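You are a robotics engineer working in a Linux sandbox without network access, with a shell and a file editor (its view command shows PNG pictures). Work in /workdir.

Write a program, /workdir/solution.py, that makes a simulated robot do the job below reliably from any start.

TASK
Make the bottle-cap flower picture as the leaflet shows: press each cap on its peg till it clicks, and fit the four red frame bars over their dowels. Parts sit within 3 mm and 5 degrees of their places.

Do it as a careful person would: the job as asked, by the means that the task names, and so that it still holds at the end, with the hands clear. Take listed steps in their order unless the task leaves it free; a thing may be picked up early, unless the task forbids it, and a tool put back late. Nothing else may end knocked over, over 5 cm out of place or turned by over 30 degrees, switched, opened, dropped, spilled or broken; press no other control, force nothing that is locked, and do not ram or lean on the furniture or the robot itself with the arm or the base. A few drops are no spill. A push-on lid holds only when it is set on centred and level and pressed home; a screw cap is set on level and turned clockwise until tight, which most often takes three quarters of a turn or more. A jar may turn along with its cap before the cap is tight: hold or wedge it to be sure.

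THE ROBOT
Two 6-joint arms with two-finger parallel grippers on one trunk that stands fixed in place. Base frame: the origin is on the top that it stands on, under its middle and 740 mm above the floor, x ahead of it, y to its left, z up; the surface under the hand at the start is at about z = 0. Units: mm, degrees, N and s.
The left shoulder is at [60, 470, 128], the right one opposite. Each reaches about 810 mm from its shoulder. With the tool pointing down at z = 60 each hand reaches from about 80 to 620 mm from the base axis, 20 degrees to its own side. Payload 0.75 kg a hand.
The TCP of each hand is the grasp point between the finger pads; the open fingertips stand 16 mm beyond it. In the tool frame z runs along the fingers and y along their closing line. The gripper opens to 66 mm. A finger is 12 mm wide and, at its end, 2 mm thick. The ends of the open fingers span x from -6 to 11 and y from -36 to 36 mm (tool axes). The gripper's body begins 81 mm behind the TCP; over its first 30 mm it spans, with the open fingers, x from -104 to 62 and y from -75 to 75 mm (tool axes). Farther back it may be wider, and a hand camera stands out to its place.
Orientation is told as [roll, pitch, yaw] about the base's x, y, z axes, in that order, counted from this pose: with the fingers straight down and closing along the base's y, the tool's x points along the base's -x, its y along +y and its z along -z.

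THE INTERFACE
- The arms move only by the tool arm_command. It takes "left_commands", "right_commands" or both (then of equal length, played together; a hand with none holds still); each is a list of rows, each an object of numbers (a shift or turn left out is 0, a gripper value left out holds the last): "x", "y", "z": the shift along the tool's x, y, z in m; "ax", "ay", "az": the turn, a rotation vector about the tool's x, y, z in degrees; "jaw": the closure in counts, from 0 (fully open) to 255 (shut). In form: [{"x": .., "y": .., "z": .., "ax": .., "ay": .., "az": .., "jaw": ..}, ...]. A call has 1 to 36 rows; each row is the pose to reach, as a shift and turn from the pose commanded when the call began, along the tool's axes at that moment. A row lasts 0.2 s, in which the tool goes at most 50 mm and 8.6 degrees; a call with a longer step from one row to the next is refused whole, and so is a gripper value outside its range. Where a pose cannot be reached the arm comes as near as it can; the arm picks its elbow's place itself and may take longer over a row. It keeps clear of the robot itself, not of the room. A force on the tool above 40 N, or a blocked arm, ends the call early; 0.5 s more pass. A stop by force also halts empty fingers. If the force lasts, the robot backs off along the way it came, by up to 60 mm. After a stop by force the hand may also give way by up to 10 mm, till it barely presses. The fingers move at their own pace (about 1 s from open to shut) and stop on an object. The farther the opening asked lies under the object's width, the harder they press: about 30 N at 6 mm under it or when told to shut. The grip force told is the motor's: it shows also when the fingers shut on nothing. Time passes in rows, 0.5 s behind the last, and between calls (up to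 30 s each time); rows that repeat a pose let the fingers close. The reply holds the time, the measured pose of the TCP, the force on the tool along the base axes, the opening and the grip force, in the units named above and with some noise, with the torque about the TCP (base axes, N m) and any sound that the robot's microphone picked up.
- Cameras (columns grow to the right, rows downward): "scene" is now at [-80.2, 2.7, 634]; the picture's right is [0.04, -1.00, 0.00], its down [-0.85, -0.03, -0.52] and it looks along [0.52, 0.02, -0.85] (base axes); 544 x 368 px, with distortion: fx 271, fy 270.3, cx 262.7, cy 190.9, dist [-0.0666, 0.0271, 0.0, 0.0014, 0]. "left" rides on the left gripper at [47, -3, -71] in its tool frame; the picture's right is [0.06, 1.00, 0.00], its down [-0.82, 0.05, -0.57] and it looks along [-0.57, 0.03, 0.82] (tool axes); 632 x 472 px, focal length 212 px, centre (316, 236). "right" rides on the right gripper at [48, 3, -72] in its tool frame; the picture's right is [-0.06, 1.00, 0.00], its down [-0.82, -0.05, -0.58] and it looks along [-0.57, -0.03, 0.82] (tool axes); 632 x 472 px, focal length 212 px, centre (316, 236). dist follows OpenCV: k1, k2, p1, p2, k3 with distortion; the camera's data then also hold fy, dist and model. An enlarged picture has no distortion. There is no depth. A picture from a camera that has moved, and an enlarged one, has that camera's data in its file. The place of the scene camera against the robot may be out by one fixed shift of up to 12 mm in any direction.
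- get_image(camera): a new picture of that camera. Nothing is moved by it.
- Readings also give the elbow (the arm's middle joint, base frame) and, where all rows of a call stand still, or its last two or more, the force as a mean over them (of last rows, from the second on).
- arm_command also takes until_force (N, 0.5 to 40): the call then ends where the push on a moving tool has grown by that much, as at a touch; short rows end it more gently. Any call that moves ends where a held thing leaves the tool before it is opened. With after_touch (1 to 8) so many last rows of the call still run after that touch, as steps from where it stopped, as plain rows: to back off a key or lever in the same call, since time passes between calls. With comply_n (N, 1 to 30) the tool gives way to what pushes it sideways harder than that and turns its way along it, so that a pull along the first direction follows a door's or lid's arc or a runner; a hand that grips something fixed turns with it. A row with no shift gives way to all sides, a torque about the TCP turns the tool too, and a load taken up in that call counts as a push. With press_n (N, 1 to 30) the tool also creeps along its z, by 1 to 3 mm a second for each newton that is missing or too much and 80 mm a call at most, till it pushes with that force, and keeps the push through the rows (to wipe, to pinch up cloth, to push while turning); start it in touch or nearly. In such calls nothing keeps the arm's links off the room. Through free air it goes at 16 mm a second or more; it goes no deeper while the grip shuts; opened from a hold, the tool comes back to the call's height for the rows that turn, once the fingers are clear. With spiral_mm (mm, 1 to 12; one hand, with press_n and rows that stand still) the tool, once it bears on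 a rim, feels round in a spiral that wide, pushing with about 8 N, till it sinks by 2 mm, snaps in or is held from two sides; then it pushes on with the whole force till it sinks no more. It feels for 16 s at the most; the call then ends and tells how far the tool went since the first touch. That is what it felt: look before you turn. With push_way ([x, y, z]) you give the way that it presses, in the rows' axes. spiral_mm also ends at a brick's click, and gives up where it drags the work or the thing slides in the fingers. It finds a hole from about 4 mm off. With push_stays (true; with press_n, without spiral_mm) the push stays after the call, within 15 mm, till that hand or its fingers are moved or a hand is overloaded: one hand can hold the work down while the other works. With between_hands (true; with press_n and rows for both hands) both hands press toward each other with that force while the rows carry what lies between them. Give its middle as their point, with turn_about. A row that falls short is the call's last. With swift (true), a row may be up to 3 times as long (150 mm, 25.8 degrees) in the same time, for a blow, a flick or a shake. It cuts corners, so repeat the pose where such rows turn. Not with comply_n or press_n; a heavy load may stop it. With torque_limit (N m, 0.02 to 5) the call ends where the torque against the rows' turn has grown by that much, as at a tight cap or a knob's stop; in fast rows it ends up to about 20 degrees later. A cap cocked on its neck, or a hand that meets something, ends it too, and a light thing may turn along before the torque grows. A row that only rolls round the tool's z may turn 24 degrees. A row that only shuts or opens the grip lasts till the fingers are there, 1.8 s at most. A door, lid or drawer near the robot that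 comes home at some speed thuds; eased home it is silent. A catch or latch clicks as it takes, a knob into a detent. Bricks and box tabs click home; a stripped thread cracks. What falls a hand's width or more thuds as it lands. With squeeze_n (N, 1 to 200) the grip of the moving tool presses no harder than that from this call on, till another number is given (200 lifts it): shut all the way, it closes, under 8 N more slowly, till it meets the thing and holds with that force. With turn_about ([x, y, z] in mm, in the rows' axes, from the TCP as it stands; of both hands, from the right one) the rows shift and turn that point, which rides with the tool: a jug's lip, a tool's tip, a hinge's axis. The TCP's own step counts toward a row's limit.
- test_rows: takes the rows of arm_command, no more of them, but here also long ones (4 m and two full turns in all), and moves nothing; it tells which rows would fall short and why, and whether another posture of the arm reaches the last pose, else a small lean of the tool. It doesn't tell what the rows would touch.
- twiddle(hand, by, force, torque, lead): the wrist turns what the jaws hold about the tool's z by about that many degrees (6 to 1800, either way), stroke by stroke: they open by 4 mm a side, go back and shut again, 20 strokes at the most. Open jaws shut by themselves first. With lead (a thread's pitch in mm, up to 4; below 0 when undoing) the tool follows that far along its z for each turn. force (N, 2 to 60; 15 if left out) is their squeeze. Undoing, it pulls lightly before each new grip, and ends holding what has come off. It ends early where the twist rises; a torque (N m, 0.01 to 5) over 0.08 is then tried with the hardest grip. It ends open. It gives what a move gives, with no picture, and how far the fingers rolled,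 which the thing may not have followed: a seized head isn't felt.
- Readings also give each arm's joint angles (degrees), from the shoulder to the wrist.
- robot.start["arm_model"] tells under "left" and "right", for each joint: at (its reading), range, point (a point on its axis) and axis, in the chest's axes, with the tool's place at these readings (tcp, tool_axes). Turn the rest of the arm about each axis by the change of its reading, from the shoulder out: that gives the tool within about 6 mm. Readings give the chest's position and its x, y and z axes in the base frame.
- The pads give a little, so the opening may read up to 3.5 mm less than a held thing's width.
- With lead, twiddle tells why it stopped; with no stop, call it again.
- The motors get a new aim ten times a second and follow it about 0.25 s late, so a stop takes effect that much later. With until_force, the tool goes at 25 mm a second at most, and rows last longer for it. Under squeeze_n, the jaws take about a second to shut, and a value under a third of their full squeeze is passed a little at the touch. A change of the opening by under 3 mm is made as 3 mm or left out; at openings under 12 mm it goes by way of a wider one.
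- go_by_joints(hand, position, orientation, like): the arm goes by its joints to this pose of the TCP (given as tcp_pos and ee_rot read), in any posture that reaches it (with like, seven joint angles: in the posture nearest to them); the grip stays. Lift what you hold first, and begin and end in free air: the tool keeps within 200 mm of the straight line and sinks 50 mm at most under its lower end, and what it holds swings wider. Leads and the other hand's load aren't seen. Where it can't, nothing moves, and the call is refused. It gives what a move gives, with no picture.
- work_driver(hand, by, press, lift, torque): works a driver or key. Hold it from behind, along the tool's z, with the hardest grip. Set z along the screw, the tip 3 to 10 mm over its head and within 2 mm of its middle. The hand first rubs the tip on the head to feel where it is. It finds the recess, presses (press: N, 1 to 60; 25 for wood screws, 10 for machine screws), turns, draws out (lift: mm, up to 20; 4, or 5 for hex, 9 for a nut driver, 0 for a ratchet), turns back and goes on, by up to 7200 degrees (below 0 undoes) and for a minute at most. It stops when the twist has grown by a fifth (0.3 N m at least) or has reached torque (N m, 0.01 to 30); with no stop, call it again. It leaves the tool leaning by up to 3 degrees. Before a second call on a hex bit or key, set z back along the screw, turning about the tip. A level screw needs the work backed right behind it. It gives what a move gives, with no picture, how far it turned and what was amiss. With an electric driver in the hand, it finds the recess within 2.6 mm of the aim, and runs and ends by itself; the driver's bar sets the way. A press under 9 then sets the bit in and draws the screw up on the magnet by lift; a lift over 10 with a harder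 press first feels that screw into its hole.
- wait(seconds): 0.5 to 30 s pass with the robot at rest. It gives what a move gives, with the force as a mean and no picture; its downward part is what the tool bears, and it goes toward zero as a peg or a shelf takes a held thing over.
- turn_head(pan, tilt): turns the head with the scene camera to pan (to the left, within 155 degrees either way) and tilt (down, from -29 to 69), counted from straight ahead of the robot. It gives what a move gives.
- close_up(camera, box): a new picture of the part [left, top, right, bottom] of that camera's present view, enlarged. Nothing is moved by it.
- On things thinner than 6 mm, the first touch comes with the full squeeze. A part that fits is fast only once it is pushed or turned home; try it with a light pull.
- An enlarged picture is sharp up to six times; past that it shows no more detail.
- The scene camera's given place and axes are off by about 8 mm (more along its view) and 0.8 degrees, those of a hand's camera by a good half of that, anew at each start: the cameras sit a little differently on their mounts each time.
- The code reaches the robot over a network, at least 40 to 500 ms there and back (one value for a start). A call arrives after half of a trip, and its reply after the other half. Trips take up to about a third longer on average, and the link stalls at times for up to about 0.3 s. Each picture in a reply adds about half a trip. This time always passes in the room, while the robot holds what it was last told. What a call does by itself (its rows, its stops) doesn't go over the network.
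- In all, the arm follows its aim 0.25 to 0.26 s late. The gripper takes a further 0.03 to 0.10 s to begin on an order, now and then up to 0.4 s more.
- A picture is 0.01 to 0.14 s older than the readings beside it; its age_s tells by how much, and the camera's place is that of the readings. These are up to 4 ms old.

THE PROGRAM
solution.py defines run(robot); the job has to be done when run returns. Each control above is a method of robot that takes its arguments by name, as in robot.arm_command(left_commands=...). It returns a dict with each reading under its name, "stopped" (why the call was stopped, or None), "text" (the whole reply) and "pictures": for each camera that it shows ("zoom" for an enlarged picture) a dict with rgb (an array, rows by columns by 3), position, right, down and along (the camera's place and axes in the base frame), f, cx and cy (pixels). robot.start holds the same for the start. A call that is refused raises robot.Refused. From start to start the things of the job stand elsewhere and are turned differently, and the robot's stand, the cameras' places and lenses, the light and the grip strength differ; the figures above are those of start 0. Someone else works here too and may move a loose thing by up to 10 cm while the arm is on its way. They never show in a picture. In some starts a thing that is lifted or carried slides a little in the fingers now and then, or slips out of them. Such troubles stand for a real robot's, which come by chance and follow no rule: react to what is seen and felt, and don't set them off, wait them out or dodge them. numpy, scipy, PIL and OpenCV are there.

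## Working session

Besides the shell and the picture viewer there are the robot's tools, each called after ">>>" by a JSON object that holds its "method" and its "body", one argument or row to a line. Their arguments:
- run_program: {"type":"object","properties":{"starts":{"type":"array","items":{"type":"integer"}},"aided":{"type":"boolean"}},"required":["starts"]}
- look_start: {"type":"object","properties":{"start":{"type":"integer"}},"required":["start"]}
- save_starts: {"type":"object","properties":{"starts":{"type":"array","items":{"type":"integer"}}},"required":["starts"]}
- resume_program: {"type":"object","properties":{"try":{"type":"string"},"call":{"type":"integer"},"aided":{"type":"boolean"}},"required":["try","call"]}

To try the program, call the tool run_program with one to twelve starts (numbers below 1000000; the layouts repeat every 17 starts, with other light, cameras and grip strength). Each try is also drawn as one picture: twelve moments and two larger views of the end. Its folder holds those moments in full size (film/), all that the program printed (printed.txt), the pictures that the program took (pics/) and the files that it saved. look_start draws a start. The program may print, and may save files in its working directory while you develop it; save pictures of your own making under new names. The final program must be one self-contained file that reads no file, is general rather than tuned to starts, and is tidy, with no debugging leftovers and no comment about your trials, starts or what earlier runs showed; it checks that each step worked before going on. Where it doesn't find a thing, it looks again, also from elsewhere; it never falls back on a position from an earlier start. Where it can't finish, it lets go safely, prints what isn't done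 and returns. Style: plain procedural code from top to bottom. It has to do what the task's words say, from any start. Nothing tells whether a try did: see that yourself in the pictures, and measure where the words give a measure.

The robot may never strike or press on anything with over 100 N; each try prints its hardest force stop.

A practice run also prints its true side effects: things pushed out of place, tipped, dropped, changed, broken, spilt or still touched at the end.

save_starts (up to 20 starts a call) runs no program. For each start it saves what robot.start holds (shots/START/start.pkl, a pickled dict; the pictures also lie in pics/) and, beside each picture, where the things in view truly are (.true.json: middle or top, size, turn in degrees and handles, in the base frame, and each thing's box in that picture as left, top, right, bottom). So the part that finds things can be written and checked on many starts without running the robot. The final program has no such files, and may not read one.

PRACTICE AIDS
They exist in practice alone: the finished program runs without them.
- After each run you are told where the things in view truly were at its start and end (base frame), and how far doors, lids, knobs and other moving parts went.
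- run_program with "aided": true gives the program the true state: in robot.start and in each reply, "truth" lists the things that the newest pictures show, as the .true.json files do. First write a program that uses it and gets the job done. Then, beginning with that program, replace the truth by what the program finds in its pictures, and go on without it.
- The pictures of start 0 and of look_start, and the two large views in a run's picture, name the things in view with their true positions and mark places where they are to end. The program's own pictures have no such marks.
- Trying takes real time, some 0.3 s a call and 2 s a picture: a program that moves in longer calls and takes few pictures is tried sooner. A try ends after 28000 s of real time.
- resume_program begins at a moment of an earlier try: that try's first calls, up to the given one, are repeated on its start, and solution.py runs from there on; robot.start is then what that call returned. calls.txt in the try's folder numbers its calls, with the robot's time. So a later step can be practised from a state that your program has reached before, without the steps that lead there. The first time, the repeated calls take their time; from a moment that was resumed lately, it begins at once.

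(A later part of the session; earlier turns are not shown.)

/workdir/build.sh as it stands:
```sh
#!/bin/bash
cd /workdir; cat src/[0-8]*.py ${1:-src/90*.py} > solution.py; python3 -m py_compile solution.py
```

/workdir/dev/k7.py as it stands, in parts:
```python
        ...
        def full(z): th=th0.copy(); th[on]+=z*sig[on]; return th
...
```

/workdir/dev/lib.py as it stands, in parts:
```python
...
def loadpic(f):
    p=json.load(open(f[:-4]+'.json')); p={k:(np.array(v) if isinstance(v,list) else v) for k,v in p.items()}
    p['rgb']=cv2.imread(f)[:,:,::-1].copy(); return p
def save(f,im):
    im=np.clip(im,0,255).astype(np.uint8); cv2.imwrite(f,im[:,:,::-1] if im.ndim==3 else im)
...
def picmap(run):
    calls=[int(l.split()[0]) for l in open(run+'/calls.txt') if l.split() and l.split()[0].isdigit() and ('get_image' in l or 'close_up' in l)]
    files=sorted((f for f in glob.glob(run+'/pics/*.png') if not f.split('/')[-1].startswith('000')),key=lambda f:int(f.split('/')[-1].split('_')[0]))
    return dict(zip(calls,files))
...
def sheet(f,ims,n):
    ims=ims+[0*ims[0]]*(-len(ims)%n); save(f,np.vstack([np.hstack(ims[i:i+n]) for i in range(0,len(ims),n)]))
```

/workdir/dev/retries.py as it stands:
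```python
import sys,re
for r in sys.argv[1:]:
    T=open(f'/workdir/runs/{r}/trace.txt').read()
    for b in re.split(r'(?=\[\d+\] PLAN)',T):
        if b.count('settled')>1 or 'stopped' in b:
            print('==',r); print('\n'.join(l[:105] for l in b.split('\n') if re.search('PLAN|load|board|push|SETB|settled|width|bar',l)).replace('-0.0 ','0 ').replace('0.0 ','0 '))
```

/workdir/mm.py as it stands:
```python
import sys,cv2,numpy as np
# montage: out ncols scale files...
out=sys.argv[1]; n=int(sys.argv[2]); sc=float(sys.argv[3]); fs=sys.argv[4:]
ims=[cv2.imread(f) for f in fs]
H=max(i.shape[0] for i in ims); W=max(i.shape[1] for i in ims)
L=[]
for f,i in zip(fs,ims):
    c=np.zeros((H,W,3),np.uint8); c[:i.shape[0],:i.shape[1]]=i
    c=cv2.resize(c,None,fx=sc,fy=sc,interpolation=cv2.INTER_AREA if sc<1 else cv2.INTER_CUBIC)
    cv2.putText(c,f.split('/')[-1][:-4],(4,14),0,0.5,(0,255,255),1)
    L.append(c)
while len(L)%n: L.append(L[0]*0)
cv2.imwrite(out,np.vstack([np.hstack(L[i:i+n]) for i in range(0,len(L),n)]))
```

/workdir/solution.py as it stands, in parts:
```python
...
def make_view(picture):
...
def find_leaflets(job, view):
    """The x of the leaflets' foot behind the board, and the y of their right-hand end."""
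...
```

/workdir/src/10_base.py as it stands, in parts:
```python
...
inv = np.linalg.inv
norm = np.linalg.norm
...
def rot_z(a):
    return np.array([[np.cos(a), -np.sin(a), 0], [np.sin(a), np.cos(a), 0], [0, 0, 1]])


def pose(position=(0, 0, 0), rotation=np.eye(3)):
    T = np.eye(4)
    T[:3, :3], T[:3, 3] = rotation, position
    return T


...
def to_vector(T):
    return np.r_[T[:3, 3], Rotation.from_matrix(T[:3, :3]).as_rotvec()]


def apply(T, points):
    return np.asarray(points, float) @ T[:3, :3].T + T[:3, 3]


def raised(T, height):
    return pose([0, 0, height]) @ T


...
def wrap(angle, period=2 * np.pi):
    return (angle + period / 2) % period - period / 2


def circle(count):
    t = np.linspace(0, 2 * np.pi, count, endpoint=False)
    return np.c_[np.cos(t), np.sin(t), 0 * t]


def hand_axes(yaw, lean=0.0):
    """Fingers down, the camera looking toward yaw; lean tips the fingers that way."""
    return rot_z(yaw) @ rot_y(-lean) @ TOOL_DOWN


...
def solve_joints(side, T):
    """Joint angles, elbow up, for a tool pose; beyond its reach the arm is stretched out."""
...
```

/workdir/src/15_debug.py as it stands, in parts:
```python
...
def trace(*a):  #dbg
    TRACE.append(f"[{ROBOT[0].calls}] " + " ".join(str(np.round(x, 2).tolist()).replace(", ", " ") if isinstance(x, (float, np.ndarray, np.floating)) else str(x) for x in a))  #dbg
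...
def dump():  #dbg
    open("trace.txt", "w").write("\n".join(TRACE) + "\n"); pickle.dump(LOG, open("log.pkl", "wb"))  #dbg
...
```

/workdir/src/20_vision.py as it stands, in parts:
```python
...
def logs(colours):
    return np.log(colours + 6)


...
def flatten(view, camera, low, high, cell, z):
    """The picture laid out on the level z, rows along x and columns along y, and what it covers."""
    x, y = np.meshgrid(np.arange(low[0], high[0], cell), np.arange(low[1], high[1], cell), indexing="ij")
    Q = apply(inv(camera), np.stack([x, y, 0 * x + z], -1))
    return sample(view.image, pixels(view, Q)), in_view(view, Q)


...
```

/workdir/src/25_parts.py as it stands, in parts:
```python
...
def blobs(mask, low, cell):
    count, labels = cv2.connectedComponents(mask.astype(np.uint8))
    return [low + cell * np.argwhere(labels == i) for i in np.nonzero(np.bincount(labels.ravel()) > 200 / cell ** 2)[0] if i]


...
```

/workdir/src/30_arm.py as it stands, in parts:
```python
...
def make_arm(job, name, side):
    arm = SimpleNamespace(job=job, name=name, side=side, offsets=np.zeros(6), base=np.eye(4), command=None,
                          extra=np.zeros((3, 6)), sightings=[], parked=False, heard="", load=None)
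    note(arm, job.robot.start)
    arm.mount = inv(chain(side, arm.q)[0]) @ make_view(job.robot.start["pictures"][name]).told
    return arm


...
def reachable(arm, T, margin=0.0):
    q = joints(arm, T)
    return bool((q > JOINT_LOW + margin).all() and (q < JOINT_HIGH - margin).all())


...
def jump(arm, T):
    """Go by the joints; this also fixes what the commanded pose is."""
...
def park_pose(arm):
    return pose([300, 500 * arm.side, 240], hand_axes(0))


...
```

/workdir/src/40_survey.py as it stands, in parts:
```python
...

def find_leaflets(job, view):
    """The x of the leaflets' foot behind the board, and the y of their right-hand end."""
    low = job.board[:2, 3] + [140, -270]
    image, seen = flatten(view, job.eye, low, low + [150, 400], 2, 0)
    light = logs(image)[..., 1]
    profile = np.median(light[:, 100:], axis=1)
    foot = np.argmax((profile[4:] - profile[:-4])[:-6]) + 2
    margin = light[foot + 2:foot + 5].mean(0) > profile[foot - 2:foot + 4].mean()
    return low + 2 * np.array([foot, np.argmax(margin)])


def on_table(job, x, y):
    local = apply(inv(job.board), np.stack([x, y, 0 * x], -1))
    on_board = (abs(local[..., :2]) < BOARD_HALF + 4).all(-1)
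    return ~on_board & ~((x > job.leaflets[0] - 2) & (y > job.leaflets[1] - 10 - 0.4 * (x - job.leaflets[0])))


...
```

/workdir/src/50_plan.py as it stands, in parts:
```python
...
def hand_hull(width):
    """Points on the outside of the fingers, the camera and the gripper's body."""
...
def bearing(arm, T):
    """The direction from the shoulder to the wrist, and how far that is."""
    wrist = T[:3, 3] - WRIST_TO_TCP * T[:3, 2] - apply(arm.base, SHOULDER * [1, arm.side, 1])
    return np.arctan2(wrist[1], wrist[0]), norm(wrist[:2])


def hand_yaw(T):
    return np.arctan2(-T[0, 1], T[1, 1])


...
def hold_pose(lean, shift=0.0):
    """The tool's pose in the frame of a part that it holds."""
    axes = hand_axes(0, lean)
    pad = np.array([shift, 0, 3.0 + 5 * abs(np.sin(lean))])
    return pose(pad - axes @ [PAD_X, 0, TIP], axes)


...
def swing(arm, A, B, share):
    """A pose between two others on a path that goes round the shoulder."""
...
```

```bash
cd /workdir && cat dev/c5.py; cat dev/pics.py; grep -n "close_up" runs/014_start12/calls.txt | head -5; python3 dev/pics.py 2 1 014_start12:6,8
```

```text
exec(open('/workdir/dev/lib.py').read())
DEBUG=True
run='runs/'+sys.argv[1]; PM=picmap(run); L=pickle.load(open(run+'/log.pkl','rb')); B,eye=L[0][-2:]
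job=SimpleNamespace(board=B,eye=eye,leaflets=B[:2,3]+[208,-212])
for n in map(int,sys.argv[2:]): print([p.kind for p in find_parts(make_view(loadpic(PM[n])),eye,TABLE_LOW,TABLE_HIGH,lambda x,y:on_table(job,x,y))])
exec(open('/workdir/dev/lib.py').read())
import subprocess
fs=[]
for a in sys.argv[3:]:
    r,ns=a.split(':'); PM=picmap('runs/'+r); fs+=[PM[min(PM,key=lambda k:abs(k-int(n)))] for n in ns.split(',')]
subprocess.run(['python3','mm.py','v/a.png',sys.argv[1],sys.argv[2]]+fs)
5:5 5.8 s close_up
6:6 6.1 s close_up
7:7 6.4 s close_up
8:8 6.6 s close_up
14:14 18.4 s close_up
```

```bash
cd /workdir && python3 dev/c5.py 014_start12 6 7 8
```

```text
long [ 358. -235.] 328.0 [1. 1. 1.] True -2.8
short [322. 305.] 201.0 [0.992 1.    1.   ] True -3.4
long [388. 210.] 320.0 [0.942 1.    1.   ] True -2.6
short [ 385. -276.] 202.0 [1. 1. 1.] True -4.5
['violet', 'violet', 'white', 'white', 'white', 'white', 'white', 'long', 'short', 'long', 'short']
short [322. 305.] 201.0 [0.992 1.    1.   ] True -3.5
long [388. 210.] 320.0 [0.883 1.    0.917] True -2.5
['yellow', 'violet', 'violet', 'white', 'white', 'white', 'white', 'short', 'long']
long [ 359. -235.] 328.0 [0.867 1.    0.875] True -2.1
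short [ 385. -277.] 202.0 [0.975 1.    0.812] True -2.4
['yellow', 'violet', 'violet', 'violet', 'violet', 'white', 'white', 'long', 'short']
```

View /workdir/v/a.png

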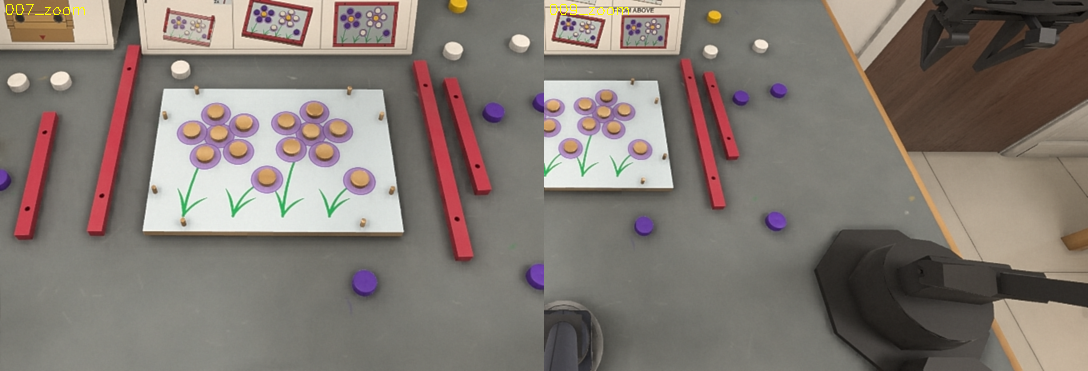

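```bash
cd /workdir && cat > dev/c7.py <<'E'
exec(open('/workdir/dev/lib.py').read())
for run in sorted(glob.glob('runs/01[234]_*')):
    PM=picmap(run); L=pickle.load(open(run+'/log.pkl','rb')); B,eye=L[0][-2:]
    job=SimpleNamespace(board=B,eye=eye)
    print(run[5:], (find_leaflets(job,make_view(loadpic(PM[6])))-B[:2,3]).round(), end='; ')
E
python3 dev/c7.py; echo; awk '/PLAN violet 4/,/PLAN violet 5/' runs/014_start12/trace.txt | cut -c1-110 | grep -v lower | head -40
cat > /tmp/t.py <<'E'
def run(robot):
    print(robot.start["text"][:900])
    r = robot.test_rows(right_commands=[{"z": 0.005}, {"z": 0.01}, {"z": 0.015}, {"z": 0.02}])
    print(r["text"][:900])
    r = robot.arm_command(right_commands=[{"z": 0.005}, {"z": 0.01}, {"z": 0.01}])
    print(r["text"][:1200])
E
cp /tmp/t.py solution.py
```

```text
012_start0 [ 208. -212.]; 012_start9 [ 186. -250.]; 013_start1 [ 214. -240.]; 013_start2 [ 210. -212.]; 013_start3 [ 210. -212.]; 013_start7 [ 208. -208.]; 014_start10 [ 214. -188.]; 014_start11 [ 208. -208.]; 014_start12 [ 198. -270.]; 014_start13 [ 208. -210.]; 014_start14 [ 210. -212.]; 014_start15 [ 212. -190.]; 014_start16 [ 208. -210.]; 014_start4 [ 208. -216.]; 014_start5 [ 208. -108.]; 014_start6 [ 208. -212.]; 014_start8 [ 208. -212.]; 
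[209] PLAN violet 4 4.51 4.51
[209]  direct left [165.7 -113.89 0.0 0.0 0.0 -83.32] [-2.65 0.0 20.77 0.0 160.01 0.0] [339.47 82.9 15.0 0.0 0
[212] locate violet [0.99] [-0.04 -0.67 0.02 -0.0 -0.0 -0.0]
[215] locate violet [0.92] [0.09 0.1 0.02 0.0 -0.0 -0.0]
[217] table True -0.01 0.03 [0.0 4.4 10.2]
[217] locate violet [0.93] [-0.0 0.0 0.02 0.0 -0.0 0.0]
[222] take violet left miss 0.6 [0.54 0.28 -0.67 0.01 -0.19 0.28]
[224] width 27.1
[228] load [0.71] [0.01 -0.24 -0.01 0.0 0.0 0.0]
[228] board 0.46 273 [-0.38 -0.49 -0.11 0.05 -0.07 0.11]
[236] settled 0.66 10.39
[241]   press 8 [0.31 0.36 1.79] [-1.5 1.0 10.0] 
[242]   press 12 [-0.31 0.05 0.75] [-0.7 2.4 11.5] heard: snap
[246] PLAN violet 5 6.65 6.65
```

>>> {"method": "resume_program", "body": {
  "try": "014_start6",
  "call": 274
}}

```text
start 6: the program ran to its end; ended at 456 s after 2 calls; force stops 0; side effects: none; picture: runs/015_start6/film.png
truly, at the start (base frame, mm): long frame bar middle [356.0, 186.0, 7.0], turned 3.0 degrees; long frame bar middle [325.0, -227.0, 7.0], turned 8.0 degrees; short frame bar middle [386.0, 274.0, 7.0], turned -175.0 degrees; short frame bar middle [355.0, -292.0, 7.0], turned -1.0 degrees; yellow bottle cap middle [474.0, -375.0, 7.0], turned 111.0 degrees; yellow bottle cap middle [231.0, 462.0, 7.0], turned -101.0 degrees; violet bottle cap middle [201.0, -480.0, 7.0], turned 150.0 degrees; violet bottle cap middle [454.0, 449.0, 7.0], turned -169.0 degrees; violet bottle cap middle [498.0, 93.0, 7.0], turned -54.0 degrees; violet bottle cap middle [101.0, -314.0, 7.0], turned -39.0 degrees; violet bottle cap middle [264.0, -357.0, 7.0], turned -19.0 degrees; white bottle cap middle [561.0, -388.0, 7.0], turned -106.0 degrees; white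 bottle cap middle [527.0, -321.0, 7.0], turned 160.0 degrees; white bottle cap middle [438.0, 349.0, 7.0], turned -51.0 degrees; white bottle cap middle [382.0, 329.0, 7.0], turned 136.0 degrees; white bottle cap middle [369.0, 438.0, 7.0], turned 133.0 degrees
truly, at the end (base frame, mm): long frame bar middle [356.0, 186.0, 7.0], turned 3.0 degrees; long frame bar middle [325.0, -227.0, 7.0], turned 8.0 degrees; short frame bar middle [386.0, 274.0, 7.0], turned -175.0 degrees; short frame bar middle [355.0, -292.0, 7.0], turned -1.0 degrees; yellow bottle cap middle [378.0, -66.0, 22.0], turned 162.0 degrees; yellow bottle cap middle [374.0, 60.0, 22.0], turned 167.0 degrees; violet bottle cap middle [201.0, -480.0, 7.0], turned 150.0 degrees; violet bottle cap middle [411.0, 67.0, 22.0], turned 172.0 degrees; violet bottle cap middle [392.0, 27.0, 22.0], turned -38.0 degrees; violet bottle cap middle [101.0, -314.0, 7.0], turned -39.0 degrees; violet bottle cap middle [340.0, 77.0, 22.0], turned 41.0 degrees; white bottle cap middle [561.0, -388.0, 7.0], turned -106.0 degrees; white bottle cap middle [527.0, -321.0, 7.0], turned 160.0 degrees; white bottle cap middle [438.0, 349.0, 7.0], turned -51.0 degrees; white bottle cap middle [382.0, 329.0, 7.0], turned 136.0 degrees; white bottle cap middle [369.0, 438.0, 7.0], turned 133.0 degrees
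t: 454.8
left_tcp_pos: [275.6, 508.5, 243.0]
left_ee_rot: [1.4, -2.7, -0.5]
left_force: [0.8, 0.0, 1.0]
left_moment: [-0.01, 0.01, -0.03]
left_width: 35.9
left_finger_force: 0.1
left_joint angles: [-9.2, -28.4, 0.0, 114.1, -0.9, 91.4, -9.8]
left_elbow: [-29.1, 456.0, 420.0]
right_tcp_pos: [106.5, -308.7, 30.4]
right_ee_rot: [0.6, -30.3, 164.1]
right_force: [0.7, 0.3, 2.7]
right_moment: [-0.11, 0.04, 0.0]
right_width: 39.8
right_finger_force: 0.0
right_joint angles: [43.3, -10.0, 0.0, 150.4, 29.5, 60.4, -140.5]
right_elbow: [65.0, -466.1, 434.0]
right hand out of reach, approached as far as the arm can: row 3 (row 3: the arm would meet the robot's body; short by 3.0 mm and 0.0 degrees)
right joints allow a turn about the tool's z of: [140.0, 0.0]
chest position: [0.1, 0.1, 128.1]
chest axes: [[1.0, 0.0, 0.0], [0.0, 1.0, 0.0], [0.0, 0.0, 1.0]]
head pan, tilt: [0.1, 55.1]
right hand would fall short: row 1, 2, 3, 4 (row 1: the arm would meet the robot's body; short by 5.0 mm and 0.0 degrees; no clear posture reaches the last pose from here; it does with the tool turned by [-12.0, -8.0, 5.0] degrees about the base axes)
t: 456.0
left_tcp_pos: [275.6, 508.5, 243.0]
left_ee_rot: [1.4, -2.7, -0.5]
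left_force: [0.0, -0.4, 0.3]
left_moment: [0.0, 0.01, 0.01]
left_width: 35.9
left_finger_force: 0.1
left_joint angles: [-9.2, -28.4, 0.0, 114.1, -0.9, 91.4, -9.8]
left_elbow: [-29.1, 456.0, 420.0]
right_tcp_pos: [106.4, -308.6, 30.2]
right_ee_rot: [0.6, -30.3, 164.0]
right_force: [0.9, -0.1, 2.7]
right_moment: [-0.08, 0.09, 0.02]
right_width: 39.8
right_finger_force: 0.2
right_joint angles: [43.3, -10.0, 0.0, 150.4, 29.5, 60.3, -140.5]
right_elbow: [65.0, -464.8, 434.0]
right hand out of reach, approached as far as the arm can: row 1 (row 1: the arm would meet the robot's body; short by 4.0 mm and 0.0 degrees)
right joints allow a turn about the tool's z of: [140.0, 0.0]
chest position: [0.1, 0.1, 128.1]
chest axes: [[1.0, 0.0, 0.0], [0.0, 1.0, 0.0], [0.0, 0.0, 1.0]]
head pan, tilt: [0.1, 55.1]
```

```bash
cd /workdir && cat > dev/c7.py <<'E'
exec(open('/workdir/dev/lib.py').read())
ims=[]
for run in ['012_start9','013_start1','014_start10','014_start12','014_start15','014_start5','014_start6','014_start11']:
    run='runs/'+run
    PM=picmap(run); L=pickle.load(open(run+'/log.pkl','rb')); B,eye=L[0][-2:]
    low=B[:2,3]+[120,-330]
    im,seen=flatten(make_view(loadpic(PM[6])),eye,low,low+[220,660],1.5,0)
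    ims.append((im*seen[...,None])[::-1,::-1])
sheet('v/a.png',ims,2)
E
python3 dev/c7.py; python3 dev/retries.py 014_start12 | head -30
```

```text
== 014_start12
[246] PLAN violet 5 6.65 6.65
[260] width 27.1
[264] load [0.67] [-3.39 0.49 -0.04 0 0.01 -0.0]
[264] board 0.86 161 [0.32 0.44 0.13 0.13 -0.07 0.01]
[269] settled 0.28 10.91
[271]   push [1.0 0.79 10.71] [-1.5 -3.5 6.6]
[273] load [0.36] [0.84 -0.41 0 0 0 0.0]
[273] board 0.87 149 [-0.11 0.12 -0.01 0.11 -0.04 -0.01]
[278] settled 0.33 11.2
[280]   push [1.42 0.75 10.91] [-0.4 0.8 7.7]
[282] load [0.38] [0.98 -0.45 0 0 0 -0.0]
[282] board 0.88 155 [0.36 -0.05 0.52 0.06 -0.06 -0.01]
[290] settled 0.91 11.97
[292]   push [0.62 -0.34 10.37] [-4.1 -6.2 7.1]
[294]   push [1.88 0.47 9.98] [-0.8 -4.0 7.7]
[296] load [0.4] [0.94 -0.46 0 0 0 0.0]
[296] board 0.85 147 [-0.45 0.07 -0.02 0.03 -0.04 -0.07]
[304] settled 1.84 8.05
[309]   push [-1.14 0.8 3.16] [-5.0 -7.4 11.1]
== 014_start12
[471] PLAN white 12 2.0 2.0
[478] SETBACK the left arm was stopped: stopped in row 4 (left hand): the force on the tool passed its li
== 014_start12
[556] PLAN long None 5.1 5.1
[573] width 17.2
[578] load [0.82 1.0 0.62] [0.06 -0.21 -0.67 0.03 -0.25 0.03]
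[578] board 0.55 188 [0.5 0.36 -0.39 -0.03 -0.12 0.01]
[586] settled 1.09 13.77
[589]   push [110.67 -1.49 14.89] [-2.6 -1.9 7.1]
```

View /workdir/v/a.png

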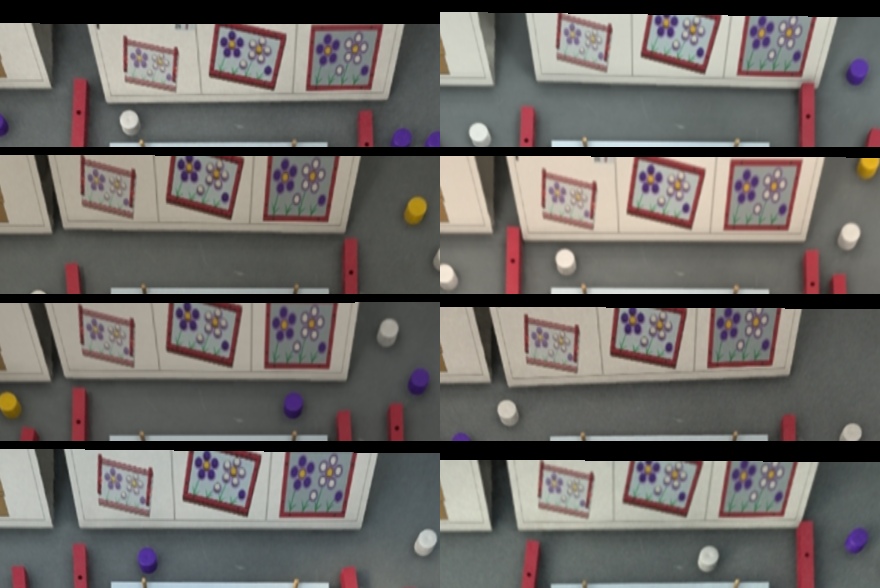

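```bash
cd /workdir && python3 - <<'E'
p='src/40_survey.py'; s=open(p).read()
a=s.index('def find_leaflets'); b=s.index('def on_table')
s=s[:a]+'''def find_leaflets(job, view):
    """The x of the leaflets' foot behind the board, and the y of their right-hand end."""
    low = job.board[:2, 3] + [135, -330]
    image, seen = flatten(view, job.eye, low, low + [150, 660], 2, 0)
    light = logs(image)[..., 1]
    sheets = [b for b in blobs(seen & (light > np.median(light[:15]) + 0.25), low, 2) if np.ptp(b[:, 1]) > 70]
    if not sheets:
        return low + [50, 0]
    x, y = np.vstack(sheets).T
    foot = np.percentile([x[y == column].min() for column in np.unique(y)], 15)
    return np.array([foot, np.median([y[x == row].min() + 0.2 * (row - foot) for row in np.unique(x[x >= foot])])])


'''+s[b:]
open(p,'w').write(s)
E
cat > dev/c7.py <<'E'
exec(open('/workdir/dev/lib.py').read())
for run in sorted(glob.glob('runs/01[234]_*')):
    PM=picmap(run); L=pickle.load(open(run+'/log.pkl','rb')); B,eye=L[0][-2:]
    job=SimpleNamespace(board=B,eye=eye)
    print(run[5:], (find_leaflets(job,make_view(loadpic(PM[6])))-B[:2,3]).round(), end='; ')
E
python3 dev/c7.py; grep -A14 "PLAN violet 5" runs/014_start12/trace.txt | cut -c1-130; grep -h " load " runs/01[34]_*/trace.txt | awk '{gsub(/[\[\]]/,""); if (NF==9 && ($4>1.3||$4<-1.3||$5>1.3||$5<-1.3||$3<0.45)) printf "%s:%s,%s,%s  ", $1,$3,$4,$5}'; python3 dev/pics.py 2 0.8 014_start12:264,273,228,252
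```

```text
012_start0 [ 209. -212.]; 012_start9 [ 187. -252.]; 013_start1 [ 211. -241.]; 013_start2 [ 209. -211.]; 013_start3 [ 209. -210.]; 013_start7 [ 205. -208.]; 014_start10 [ 213. -188.]; 014_start11 [ 207. -212.]; 014_start12 [ 201. -220.]; 014_start13 [ 209. -209.]; 014_start14 [ 211. -212.]; 014_start15 [ 211. -188.]; 014_start16 [ 209. -210.]; 014_start4 [ 209. -216.]; 014_start5 [ 205. -190.]; 014_start6 [ 209. -212.]; 014_start8 [ 209. -211.]; [246] PLAN violet 5 6.65 6.65
[246]  direct right [419.35 -324.12 0.0 0.0 0.0 26.37] [-5.4 0.0 20.86 0.0 150.01 0.0] [378.44 103.25 15.0 0.0 0.0 47.81]
[249] locate violet [1.0] [-1.37 -0.34 0.02 -0.0 -0.0 0.0]
[251] locate violet [0.99] [-0.18 0.19 -0.01 0.0 -0.0 -0.0]
[253] table True -0.4 0.01 [-13.1 -5.9 22.9]
[253] locate violet [0.96] [-0.03 -0.07 0.01 0.0 -0.0 0.0]
[258] take violet right miss 0.63 [-0.63 -0.02 0.48 0.51 0.07 -0.31]
[260] width 27.1
[264] load [0.67] [-3.39 0.49 -0.04 0.0 0.01 -0.0]
[264] board 0.86 161 [0.32 0.44 0.13 0.13 -0.07 0.01]
[269] settled 0.28 10.91
[270]   lower 8.0 [0.89 0.78 11.11] [-4.6 -9.3 2.2]
[271]   push [1.0 0.79 10.71] [-1.5 -3.5 6.6]
[273] load [0.36] [0.84 -0.41 -0.0 0.0 0.0 0.0]
[273] board 0.87 149 [-0.11 0.12 -0.01 0.11 -0.04 -0.01]
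236:0.43,-0.17,0.42  303:0.43,0.14,-0.05  427:0.64,1.51,-0.05  96:0.38,0.07,0.32  165:0.36,-0.48,-0.02  341:0.42,-0.18,-0.13  350:0.44,-0.19,0.02  218:0.22,-0.53,-0.17  252:0.38,-0.1,0.05  264:0.67,-3.39,0.49  273:0.36,0.84,-0.41  282:0.38,0.98,-0.45  296:0.4,0.94,-0.46  238:0.21,-0.62,0.35  314:0.19,-1.1,0.29  251:0.42,0.14,0.15  
```

View /workdir/v/a.png

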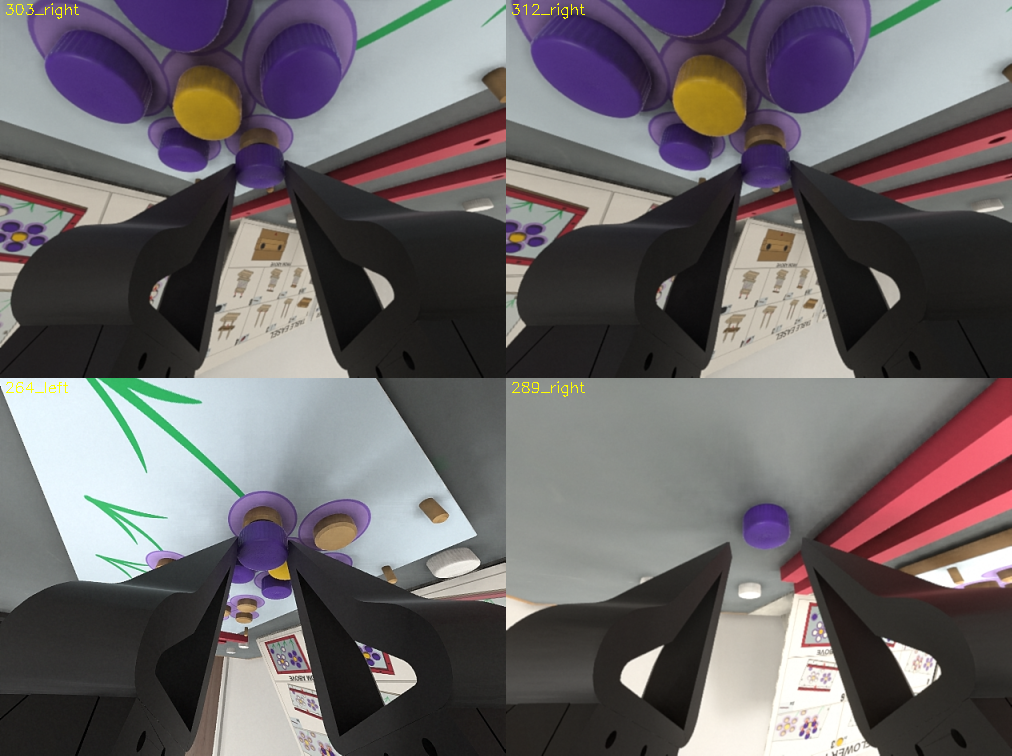

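```bash
cd /workdir && cat > dev/m_probe.py <<'E'
import re
def run(robot):
    job = SimpleNamespace(robot=robot)
    arms = [make_arm(job, "left", 1), make_arm(job, "right", -1)]
    for arm in arms: jump(arm, park_pose(arm))
    arm = arms[1]
    jump(arm, pose([300, -350, 240], hand_axes(0.4)))
    rng = np.random.default_rng(1); out = []
    while len(out) < 1500:
        if rng.random() < 0.7:
            a, d = rng.uniform(-0.4, 2.0), rng.uniform(110, 260)
            at = np.array([60 + d * np.cos(a), -470 + d * np.sin(a), 0])
        else:
            a, d = rng.uniform(-2, 1.3), rng.uniform(70, 220)
            at = np.array([d * np.cos(a), d * np.sin(a), 0])
        T = pose(at, rot_z(rng.uniform(-np.pi, np.pi))) @ hold_pose(np.radians(rng.choice([0, 0, 10, 20, 30, 40, -12, -24])))
        way, reach = bearing(arm, T)
        if abs(wrap(hand_yaw(T) - way)) > 2.2 or not all(reachable(arm, raised(T, h), 0.04) for h in (0, 55)): continue
        path = [swing(arm, arm.command, raised(T, 55), s) for s in np.linspace(0, 1, 7)[1:]] + [raised(T, 25), T]
        rows = []
        for P in path:
            v = to_vector(inv(arm.command) @ P)
            rows.append(dict(zip(("x", "y", "z", "ax", "ay", "az"), np.r_[v[:3] / 1000, np.degrees(v[3:])].tolist())))
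        try: text = robot.test_rows(right_commands=rows)["text"]
        except robot.Refused as e: text = "REFUSED " + str(e)
        out.append((T, text))
    pickle.dump(out, open("probe.pkl", "wb"))
    print(out[0][1][:300])
E
./build.sh dev/m_probe.py
```

```text
(no output)
```

>>> {"method": "run_program", "body": {
  "starts": [6]
}}

```text
start 6: the program ran to its end; ended at 347 s after 1503 calls; force stops 0; side effects: none; picture: runs/016_start6/film.png
truly, at the start (base frame, mm): long frame bar middle [356.0, 186.0, 7.0], turned 3.0 degrees; long frame bar middle [325.0, -227.0, 7.0], turned 8.0 degrees; short frame bar middle [386.0, 274.0, 7.0], turned -175.0 degrees; short frame bar middle [355.0, -292.0, 7.0], turned -1.0 degrees; yellow bottle cap middle [474.0, -375.0, 7.0], turned 111.0 degrees; yellow bottle cap middle [231.0, 462.0, 7.0], turned -101.0 degrees; violet bottle cap middle [201.0, -480.0, 7.0], turned 150.0 degrees; violet bottle cap middle [454.0, 449.0, 7.0], turned -169.0 degrees; violet bottle cap middle [498.0, 93.0, 7.0], turned -54.0 degrees; violet bottle cap middle [101.0, -314.0, 7.0], turned -39.0 degrees; violet bottle cap middle [264.0, -357.0, 7.0], turned -19.0 degrees; white bottle cap middle [561.0, -388.0, 7.0], turned -106.0 degrees; white bottle cap middle [527.0, -321.0, 7.0], turned 160.0 degrees; white bottle cap middle [438.0, 349.0, 7.0], turned -51.0 degrees; white bottle cap middle [382.0, 329.0, 7.0], turned 136.0 degrees; white bottle cap middle [369.0, 438.0, 7.0], turned 133.0 degrees
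truly, at the end (base frame, mm): long frame bar middle [356.0, 186.0, 7.0], turned 3.0 degrees; long frame bar middle [325.0, -227.0, 7.0], turned 8.0 degrees; short frame bar middle [386.0, 274.0, 7.0], turned -175.0 degrees; short frame bar middle [355.0, -292.0, 7.0], turned -1.0 degrees; yellow bottle cap middle [474.0, -375.0, 7.0], turned 111.0 degrees; yellow bottle cap middle [231.0, 462.0, 7.0], turned -101.0 degrees; violet bottle cap middle [201.0, -480.0, 7.0], turned 150.0 degrees; violet bottle cap middle [454.0, 449.0, 7.0], turned -169.0 degrees; violet bottle cap middle [498.0, 93.0, 7.0], turned -54.0 degrees; violet bottle cap middle [101.0, -314.0, 7.0], turned -39.0 degrees; violet bottle cap middle [264.0, -357.0, 7.0], turned -19.0 degrees; white bottle cap middle [561.0, -388.0, 7.0], turned -106.0 degrees; white bottle cap middle [527.0, -321.0, 7.0], turned 160.0 degrees; white bottle cap middle [438.0, 349.0, 7.0], turned -51.0 degrees; white bottle cap middle [382.0, 329.0, 7.0], turned 136.0 degrees; white bottle cap middle [369.0, 438.0, 7.0], turned 133.0 degrees
right hand would fall short: row 6, 7, 8 (row 6: the arm would meet the robot's body; short by 33.0 mm and 16.0 degrees; no clear posture reaches the last pose from here)
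```

```bash
cd /workdir && cat > dev/q1.py <<'E'
exec(open('/workdir/dev/lib.py').read())
import re,collections
D=pickle.load(open('runs/016_start6/probe.pkl','rb'))
print(collections.Counter(re.sub(r'[-\d.]+','',t.split(';')[0])[-60:] for T,t in D).most_common(8))
ok=np.array(['fall short' not in t and 'REFUSED' not in t for T,t in D]); print(ok.mean())
P=np.array([apply(T,[3,0,16]) for T,t in D])
im=np.full((900,900,3),255,np.uint8)
f=lambda p:(int(300-p[1]*1.1),int(450-p[0]*1.1))
for (T,t),o,p in zip(D,ok,P):
    b=apply(T,[0,0,-60]); first=re.search(r'row (\d)',t)
    c=(0,160,0) if o else (255,0,0) if 'row 8' in t or '8 (' in t else (0,0,255)
    cv2.circle(im,f(p),2,c,-1)
for c,r in (((0,0),50),((60,-470),105)): cv2.circle(im,f(c),int(r*1.1),(0,0,0),1)
save('v/a.png',im[120:700,:900])
E
python3 dev/q1.py
```

```text
[('every row is in reach', 1014), ("l short: row , ,  (row : the arm would meet the robot's body", 261), ("all short: row ,  (row : the arm would meet the robot's body", 107), (" fall short: row  (row : the arm would meet the robot's body", 78), ('ort: row , ,  (row : joint  at its end ( is at the shoulder)', 35), ("short: row , , ,  (row : the arm would meet the robot's body", 4), ('t: row , , ,  (row : joint  at its end ( is at the shoulder)', 1)]
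0.676
```

View /workdir/v/a.png

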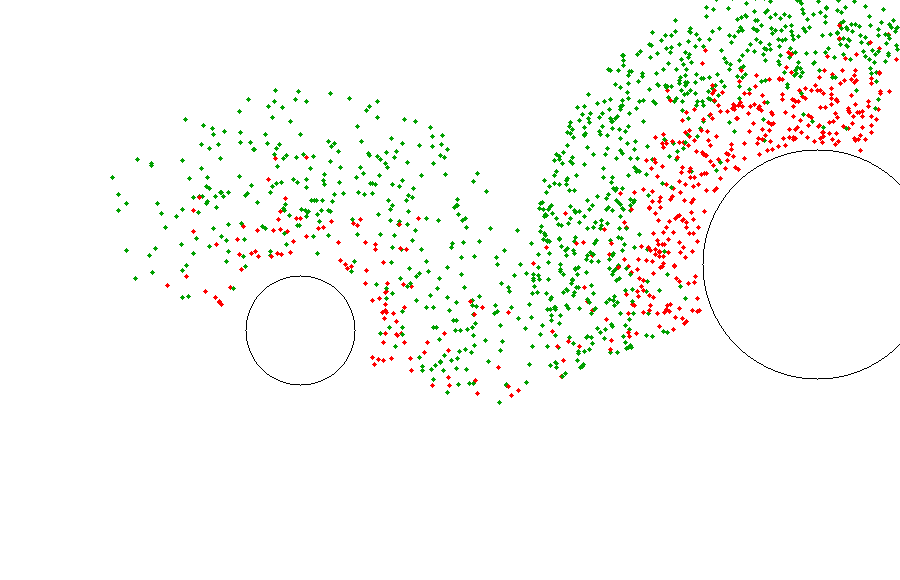

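```bash
cd /workdir && cat > dev/q2.py <<'E'
exec(open('/workdir/dev/lib.py').read())
import re,collections
D=pickle.load(open('runs/016_start6/probe.pkl','rb'))
J=[(re.search(r'joint (\d)',t).group(1),np.degrees(solve_joints(-1,T)).round()) for T,t in D if 'at its end' in t]
print(collections.Counter(j for j,q in J)); print(np.array([q for j,q in J])[:6])
Q=np.degrees([solve_joints(-1,T) for T,t in D if 'every row' in t]); print(Q.min(0),Q.max(0))
D=[(T,'every row' in t) for T,t in D if 'at its end' not in t]
ok=np.array([o for T,o in D]); H=np.array([apply(T,hand_hull(66)) for T,o in D])
base=np.array([norm(T[:2,3]-[60,-470])<norm(T[:2,3])+60 for T,o in D])
from scipy.optimize import differential_evolution as de
for name,m,c in (('base',base,(60,-470)),('mast',~base,(0,0))):
    d=norm(H[m][...,:2]-c,axis=2); z=H[m][...,2]; o=ok[m]
    def pred(p): return (((d<p[0])&(z<p[1]))|((d<p[2])&(z<p[3]))).any(1)
    def cost(p): b=pred(p); return 8*(~b&~o).sum()+(b&o).sum()
    r=de(cost,[(50,180),(10,130),(20,150),(100,300)],seed=1,maxiter=150,polish=False); b=pred(r.x)
    print(name,m.sum(),(~o).sum(),r.x.round(),'missed',(~b&~o).sum(),'overcautious',(b&o).sum())
    for T in np.array([T for T,_ in D])[m][~b&~o][:8]: print('  ',T[:3,3].round(),np.degrees(solve_joints(-1,T)).round())
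E
python3 dev/q2.py; python3 -c "
import pickle;s=pickle.load(open('shots/0/start.pkl','rb'));print([(j['range']) for j in s['arm_model']['right']['joints']] if 'joints' in s['arm_model']['right'] else s['arm_model']['right'])" | cut -c1-400
```

```text
Counter({'6': 36})
[[ 107.   13.  120.  -33.   48.  -76.]
 [  79.   36.   77.   -0.   67. -124.]
 [ 106.   -2.  137.   13.   48. -113.]
 [ 111.   -5.  140.   -0.   45. -121.]
 [  87.   -5.  140.   -0.   45. -119.]
 [  88.   21.  104.   -0.   56. -126.]]
[ -49.459  -28.568   36.309  -71.629   10.446 -145.504] [143.938  59.967 165.317  77.371 104.661 149.666]
base 1044 364 [118.  67.  82. 131.] missed 0 overcautious 73
mast 420 86 [ 55.  78.  25. 120.] missed 0 overcautious 46
{'at': [53.57, 25.17, 0.0, 53.89, 0.03, 102.29, 52.99], 'range': [[-175.0, 175.0], [-104.0, 70.0], [0.0, 0.0], [2.0, 178.0], [-175.0, 175.0], [-105.0, 126.0], [-175.0, 175.0]], 'point': [[60.0, -470.0, -48.0], [60.0, -470.0, 0.0], [60.0, -470.0, 0.0], [167.8, -324.0, 246.2], [284.4, -166.0, 284.2], [342.7, -87.0, 303.2], [341.2, -89.0, 198.5]], 'axis': [[0.0, 0.0, 1.0], [-0.8045, 0.5939, 0.0], [0.
```

```bash
cd /workdir && grep -h fingers\ [01] runs/01[234]_*/trace.txt | awk '{printf "%s ", $4}'; echo; grep -hE "^\[[0-9]+\] (left|right) [0-9] " runs/01[234]_*/trace.txt | awk '{printf "%s:%s ", $3,$4}'; echo; python3 - <<'E'
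import re,glob,collections
for r in sorted(glob.glob('/workdir/runs/014_*')):
    T=open(r+'/trace.txt').read(); o=[]
    for b in re.split(r'(?=\[\d+\] PLAN)',T):
        m=re.match(r'\[\d+\] PLAN (long|short)',b)
        if m and 'settled' in b: o.append(f"{m.group(1)[0]}{b.count('settled')}({re.findall(r'settled (\S+)',b)[-1]},{re.findall(r'bar (\S+)',b)[-1]})")
    print(r[-7:],*o, 'relays',T.count(' relay'))
E
grep -h "lower" runs/014_*/trace.txt | awk '{gsub(/[\[\]]/,""); if ($3>=3) print $9}' | sort -n | awk '{a[NR]=$1} END{print a[1],a[int(NR*.05)],a[int(NR*.5)],a[int(NR*.95)],a[NR]}'
```

```text
0.7 0.64 0.67 0.71 0.66 0.65 0.7 0.69 0.67 0.64 0.66 0.64 0.56 0.58 0.66 0.6 0.55 0.61 0.73 0.52 0.7 0.61 0.67 0.64 0.6 0.64 0.62 0.62 0.66 0.66 0.68 0.59 0.7 0.64 
6:0.51 6:0.39 6:0.52 5:0.38 6:0.46 6:0.65 5:0.4 5:0.56 6:0.61 6:0.44 6:0.46 6:0.48 6:0.5 6:0.47 6:0.61 6:0.57 6:0.4 6:0.51 6:0.42 5:0.35 6:0.71 6:0.5 5:0.37 6:0.35 6:0.54 6:0.37 5:0.42 6:0.37 5:0.38 6:0.46 6:0.68 6:0.42 6:0.58 6:0.47 
start10 l1(1.26,0.03) l1(0.21,0.19) s1(0.14,-0.35) s1(0.21,-0.87) relays 0
start11 l1(0.27,0.87) l2(0.17,0.1) s1(0.29,-0.27) s1(0.67,0.09) relays 0
start12 l2(0.18,-0.43) l1(0.47,-0.1) s2(0.3,-0.73) s1(0.27,0.02) relays 0
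start13 l1(2.02,0.49) l4(0.29,0.23) s1(2.14,-0.34) s1(0.43,-0.2) relays 0
start14 l1(1.23,-0.18) l1(0.27,0.4) s1(1.1,-0.94) s1(0.38,-0.35) relays 0
start15 l6(1.33,-0.31) l1(0.35,0.51) s1(0.98,-0.23) s1(1.15,-0.65) relays 1
start16 l1(1.13,0.41) l2(0.46,0.54) s2(0.34,-0.49) s1(0.92,-0.13) relays 0
_start4 l1(1.24,-0.15) l6(1.67,0.7) s2(1.16,-0.79) s1(0.67,-0.37) relays 0
_start5 l1(2.08,-0.22) l2(0.3,0.39) s1(0.13,-0.54) s1(0.67,-0.81) relays 0
_start6 l6(0.22,1.69) l4(0.22,0.19) s1(0.19,-0.07) s1(0.2,-0.58) relays 0
_start8 l4(1.86,0.6) l4(0.62,0.2) s1(0.41,-0.45) s1(0.28,0.09) relays 0
-4.1 -0.9 2.1 7.7 14.4
```

```bash
cd /workdir && python3 - <<'E'
import re,glob,collections
for r in ['15','4','6','8']:
    T=open(f'/workdir/runs/014_start{r}/trace.txt').read(); o=[]
    for b in re.split(r'(?=\[\d+\] PLAN)',T):
        m=re.match(r'\[\d+\] PLAN (long|short)',b)
        if m and b.count('settled')>=6 or m and r=='8' and b.count('settled')==4 and not o:
            o.append(1)
            print('==',r); print('\n'.join(re.sub(r'-?0\.0 ','0 ',l[:125]) for l in b.split('\n') if re.search('direct|load|push|settled|bar',l)))
E
```

```text
== 15
[601]  direct left [363.72 248.43 0 0 0 -0.82] [0.18 0 20.15 0 170.01 0.0] [442.45 41.47 15.0 0 0 -89.54]
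[619] load [0.79 1.0 1.0] [-0.5 0.22 -1.0 -0.01 -0.54 -0.05]
[627] settled 0.61 14.37
[630]   push [111.15 2.34 14.65] [-0.2 0.2 7.1]
[634] load [0.82 0.08 1.0] [0.1 0 -0.02 -0.02 -0.24 -0.02]
[642] settled 0.59 14.49
[645]   push [111.54 1.02 14.1] [-6.2 6.5 6.7]
[647] load [0.82 0 1.0] [0.14 0.01 0 -0.02 -0.21 0.01]
[655] settled 0.58 15.0
[658]   push [111.13 0.45 14.45] [-2.5 2.8 7.5]
[660] load [0.83 0.08 1.0] [0.07 0.01 0.04 -0.01 -0.2 0.08]
[668] settled 0.92 13.59
[671]   push [110.63 0.84 13.3] [4.5 -3.2 10.6]
[673] load [0.83 0 1.0] [0.13 0 0.01 -0.02 -0.19 -0.0]
[681] settled 0.45 16.3
[684]   push [110.94 0.76 14.54] [-1.3 1.6 6.1]
[686] load [0.8 0 1.0] [0.03 0.01 0.03 0 -0.44 0.05]
[694] settled 1.33 16.19
[698]   push [110.95 -0.11 4.46] [2.1 -2.8 2.7]
[701]   bar -0.31 [-0.5 0.5 9.9] 
== 4
[617]  direct left [403.53 201.57 0 0 0 -1.36] [3.0 0 19.0 0 180.01 0.0] [247.25 -14.87 15.0 0 0 -90.85]
[651] load [0.97 1.0 1.0] [0.17 -0.25 -0.54 -0.01 -0.09 0.06]
[659] settled 0.66 16.6
[661]   push [110.79 0.48 14.73] [-2.5 2.2 10.6]
[664] load [0.97 1.0 1.0] [0.1 0.03 -0.37 -0.04 -0.34 -0.04]
[672] settled 0.7 14.84
[674]   push [110.58 0.53 14.26] [-3.7 10.5 5.8]
[679] load [0.95 0.75 1.0] [0.29 -0.04 -0.02 -0.03 -0.43 -0.09]
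[687] settled 1.34 15.56
[690]   push [110.9 0.99 14.75] [-1.3 2.1 9.4]
[696] load [0.97 1.0 1.0] [0.22 0.01 -0.17 0.03 0.06 0.06]
[704] settled 0.07 13.49
[707]   push [110.59 0.75 13.82] [-0.4 -0.1 8.5]
[710] load [0.95 0.58 1.0] [0.19 0.01 -0.04 -0.02 -0.02 -0.01]
[718] settled 1.64 15.7
[721]   push [110.92 0.22 14.76] [-1.6 4.5 8.0]
[723] load [0.95 0 1.0] [0.2 0.02 -0.05 -0.01 0.19 0.04]
[731] settled 1.67 16.46
[735]   push [111.31 0.28 6.77] [-1.4 3.9 1.3]
[738]   bar 0.7 [-1.8 2.4 9.1] 
== 6
[562]  direct right [345.27 -229.57 0 0 0 7.88] [-2.65 0 20.77 0 160.01 0.0] [469.76 -16.36 15.0 0 0 89.8]
[581] load [0.45 1.0 0.0] [0.03 0.54 -0.3 -0.05 -0.2 -0.23]
[589] settled 1.46 16.35
[591]   push [109.17 -1.22 16.33] [-9.1 -10.9 10.2]
[595] load [0.45 1.0 0.0] [0.04 0.52 -0.36 -0.05 -0.21 -0.04]
[603] settled 1.06 17.19
[605]   push [110.8 -0.89 18.01] [-4.5 -5.2 11.8]
[607] load [0.44 1.0 0.0] [0.02 0.44 -0.5 -0.05 -0.84 -0.06]
[615] settled 2.0 17.15
[617]   push [111.46 -1.35 18.0] [-3.5 -3.1 12.1]
[619] load [0.45 1.0 0.0] [0.03 0.44 -0.56 -0.04 -0.54 -0.03]
[627] settled 1.36 17.26
[629]   push [111.74 -0.45 17.78] [-1.3 -0.6 16.3]
[631] load [0.51 1.0 0.0] [0.01 0.37 -0.79 -0.05 -0.67 0.14]
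[639] settled 1.19 16.84
[641]   push [110.89 -1.19 18.01] [-5.5 -5.1 13.7]
[643] load [0.61 1.0 0.0] [0.04 0.23 -1.21 -0.02 -0.67 -0.06]
[650] settled 0.22 14.97
[656]   bar 1.69 [1.9 0.7 20.4] 
== 8
[583]  direct right [332.72 -211.67 0 0 0 -4.53] [-2.65 0 20.77 0 160.01 0.0] [427.53 -13.16 15.0 0 0 90.32]
[600] load [0.74 1.0 0.83] [-0.2 0.03 -1.28 0.01 0.01 -0.02]
[608] settled 2.06 14.68
[611]   push [109.49 -0.76 14.07] [0.1 -1.9 9.7]
[614] load [0.76 0.42 0.92] [-0.08 -0.06 -0.52 0.01 0.34 -0.12]
[622] settled 0.38 14.31
[625]   push [109.73 -0.9 14.89] [3.1 2.2 11.7]
[628] load [0.76 1.0 0.0] [0.08 0.01 -0.02 0.05 -0.41 -0.06]
[636] settled 0.84 14.57
[639]   push [111.09 -1.06 15.32] [-1.3 -0.9 6.9]
[642] load [0.76 1.0 0.96] [0.21 0.01 0.08 0.05 -0.02 0.19]
[650] settled 1.86 15.14
[656]   bar 0.6 [-1.9 -1.7 9.6] 
```

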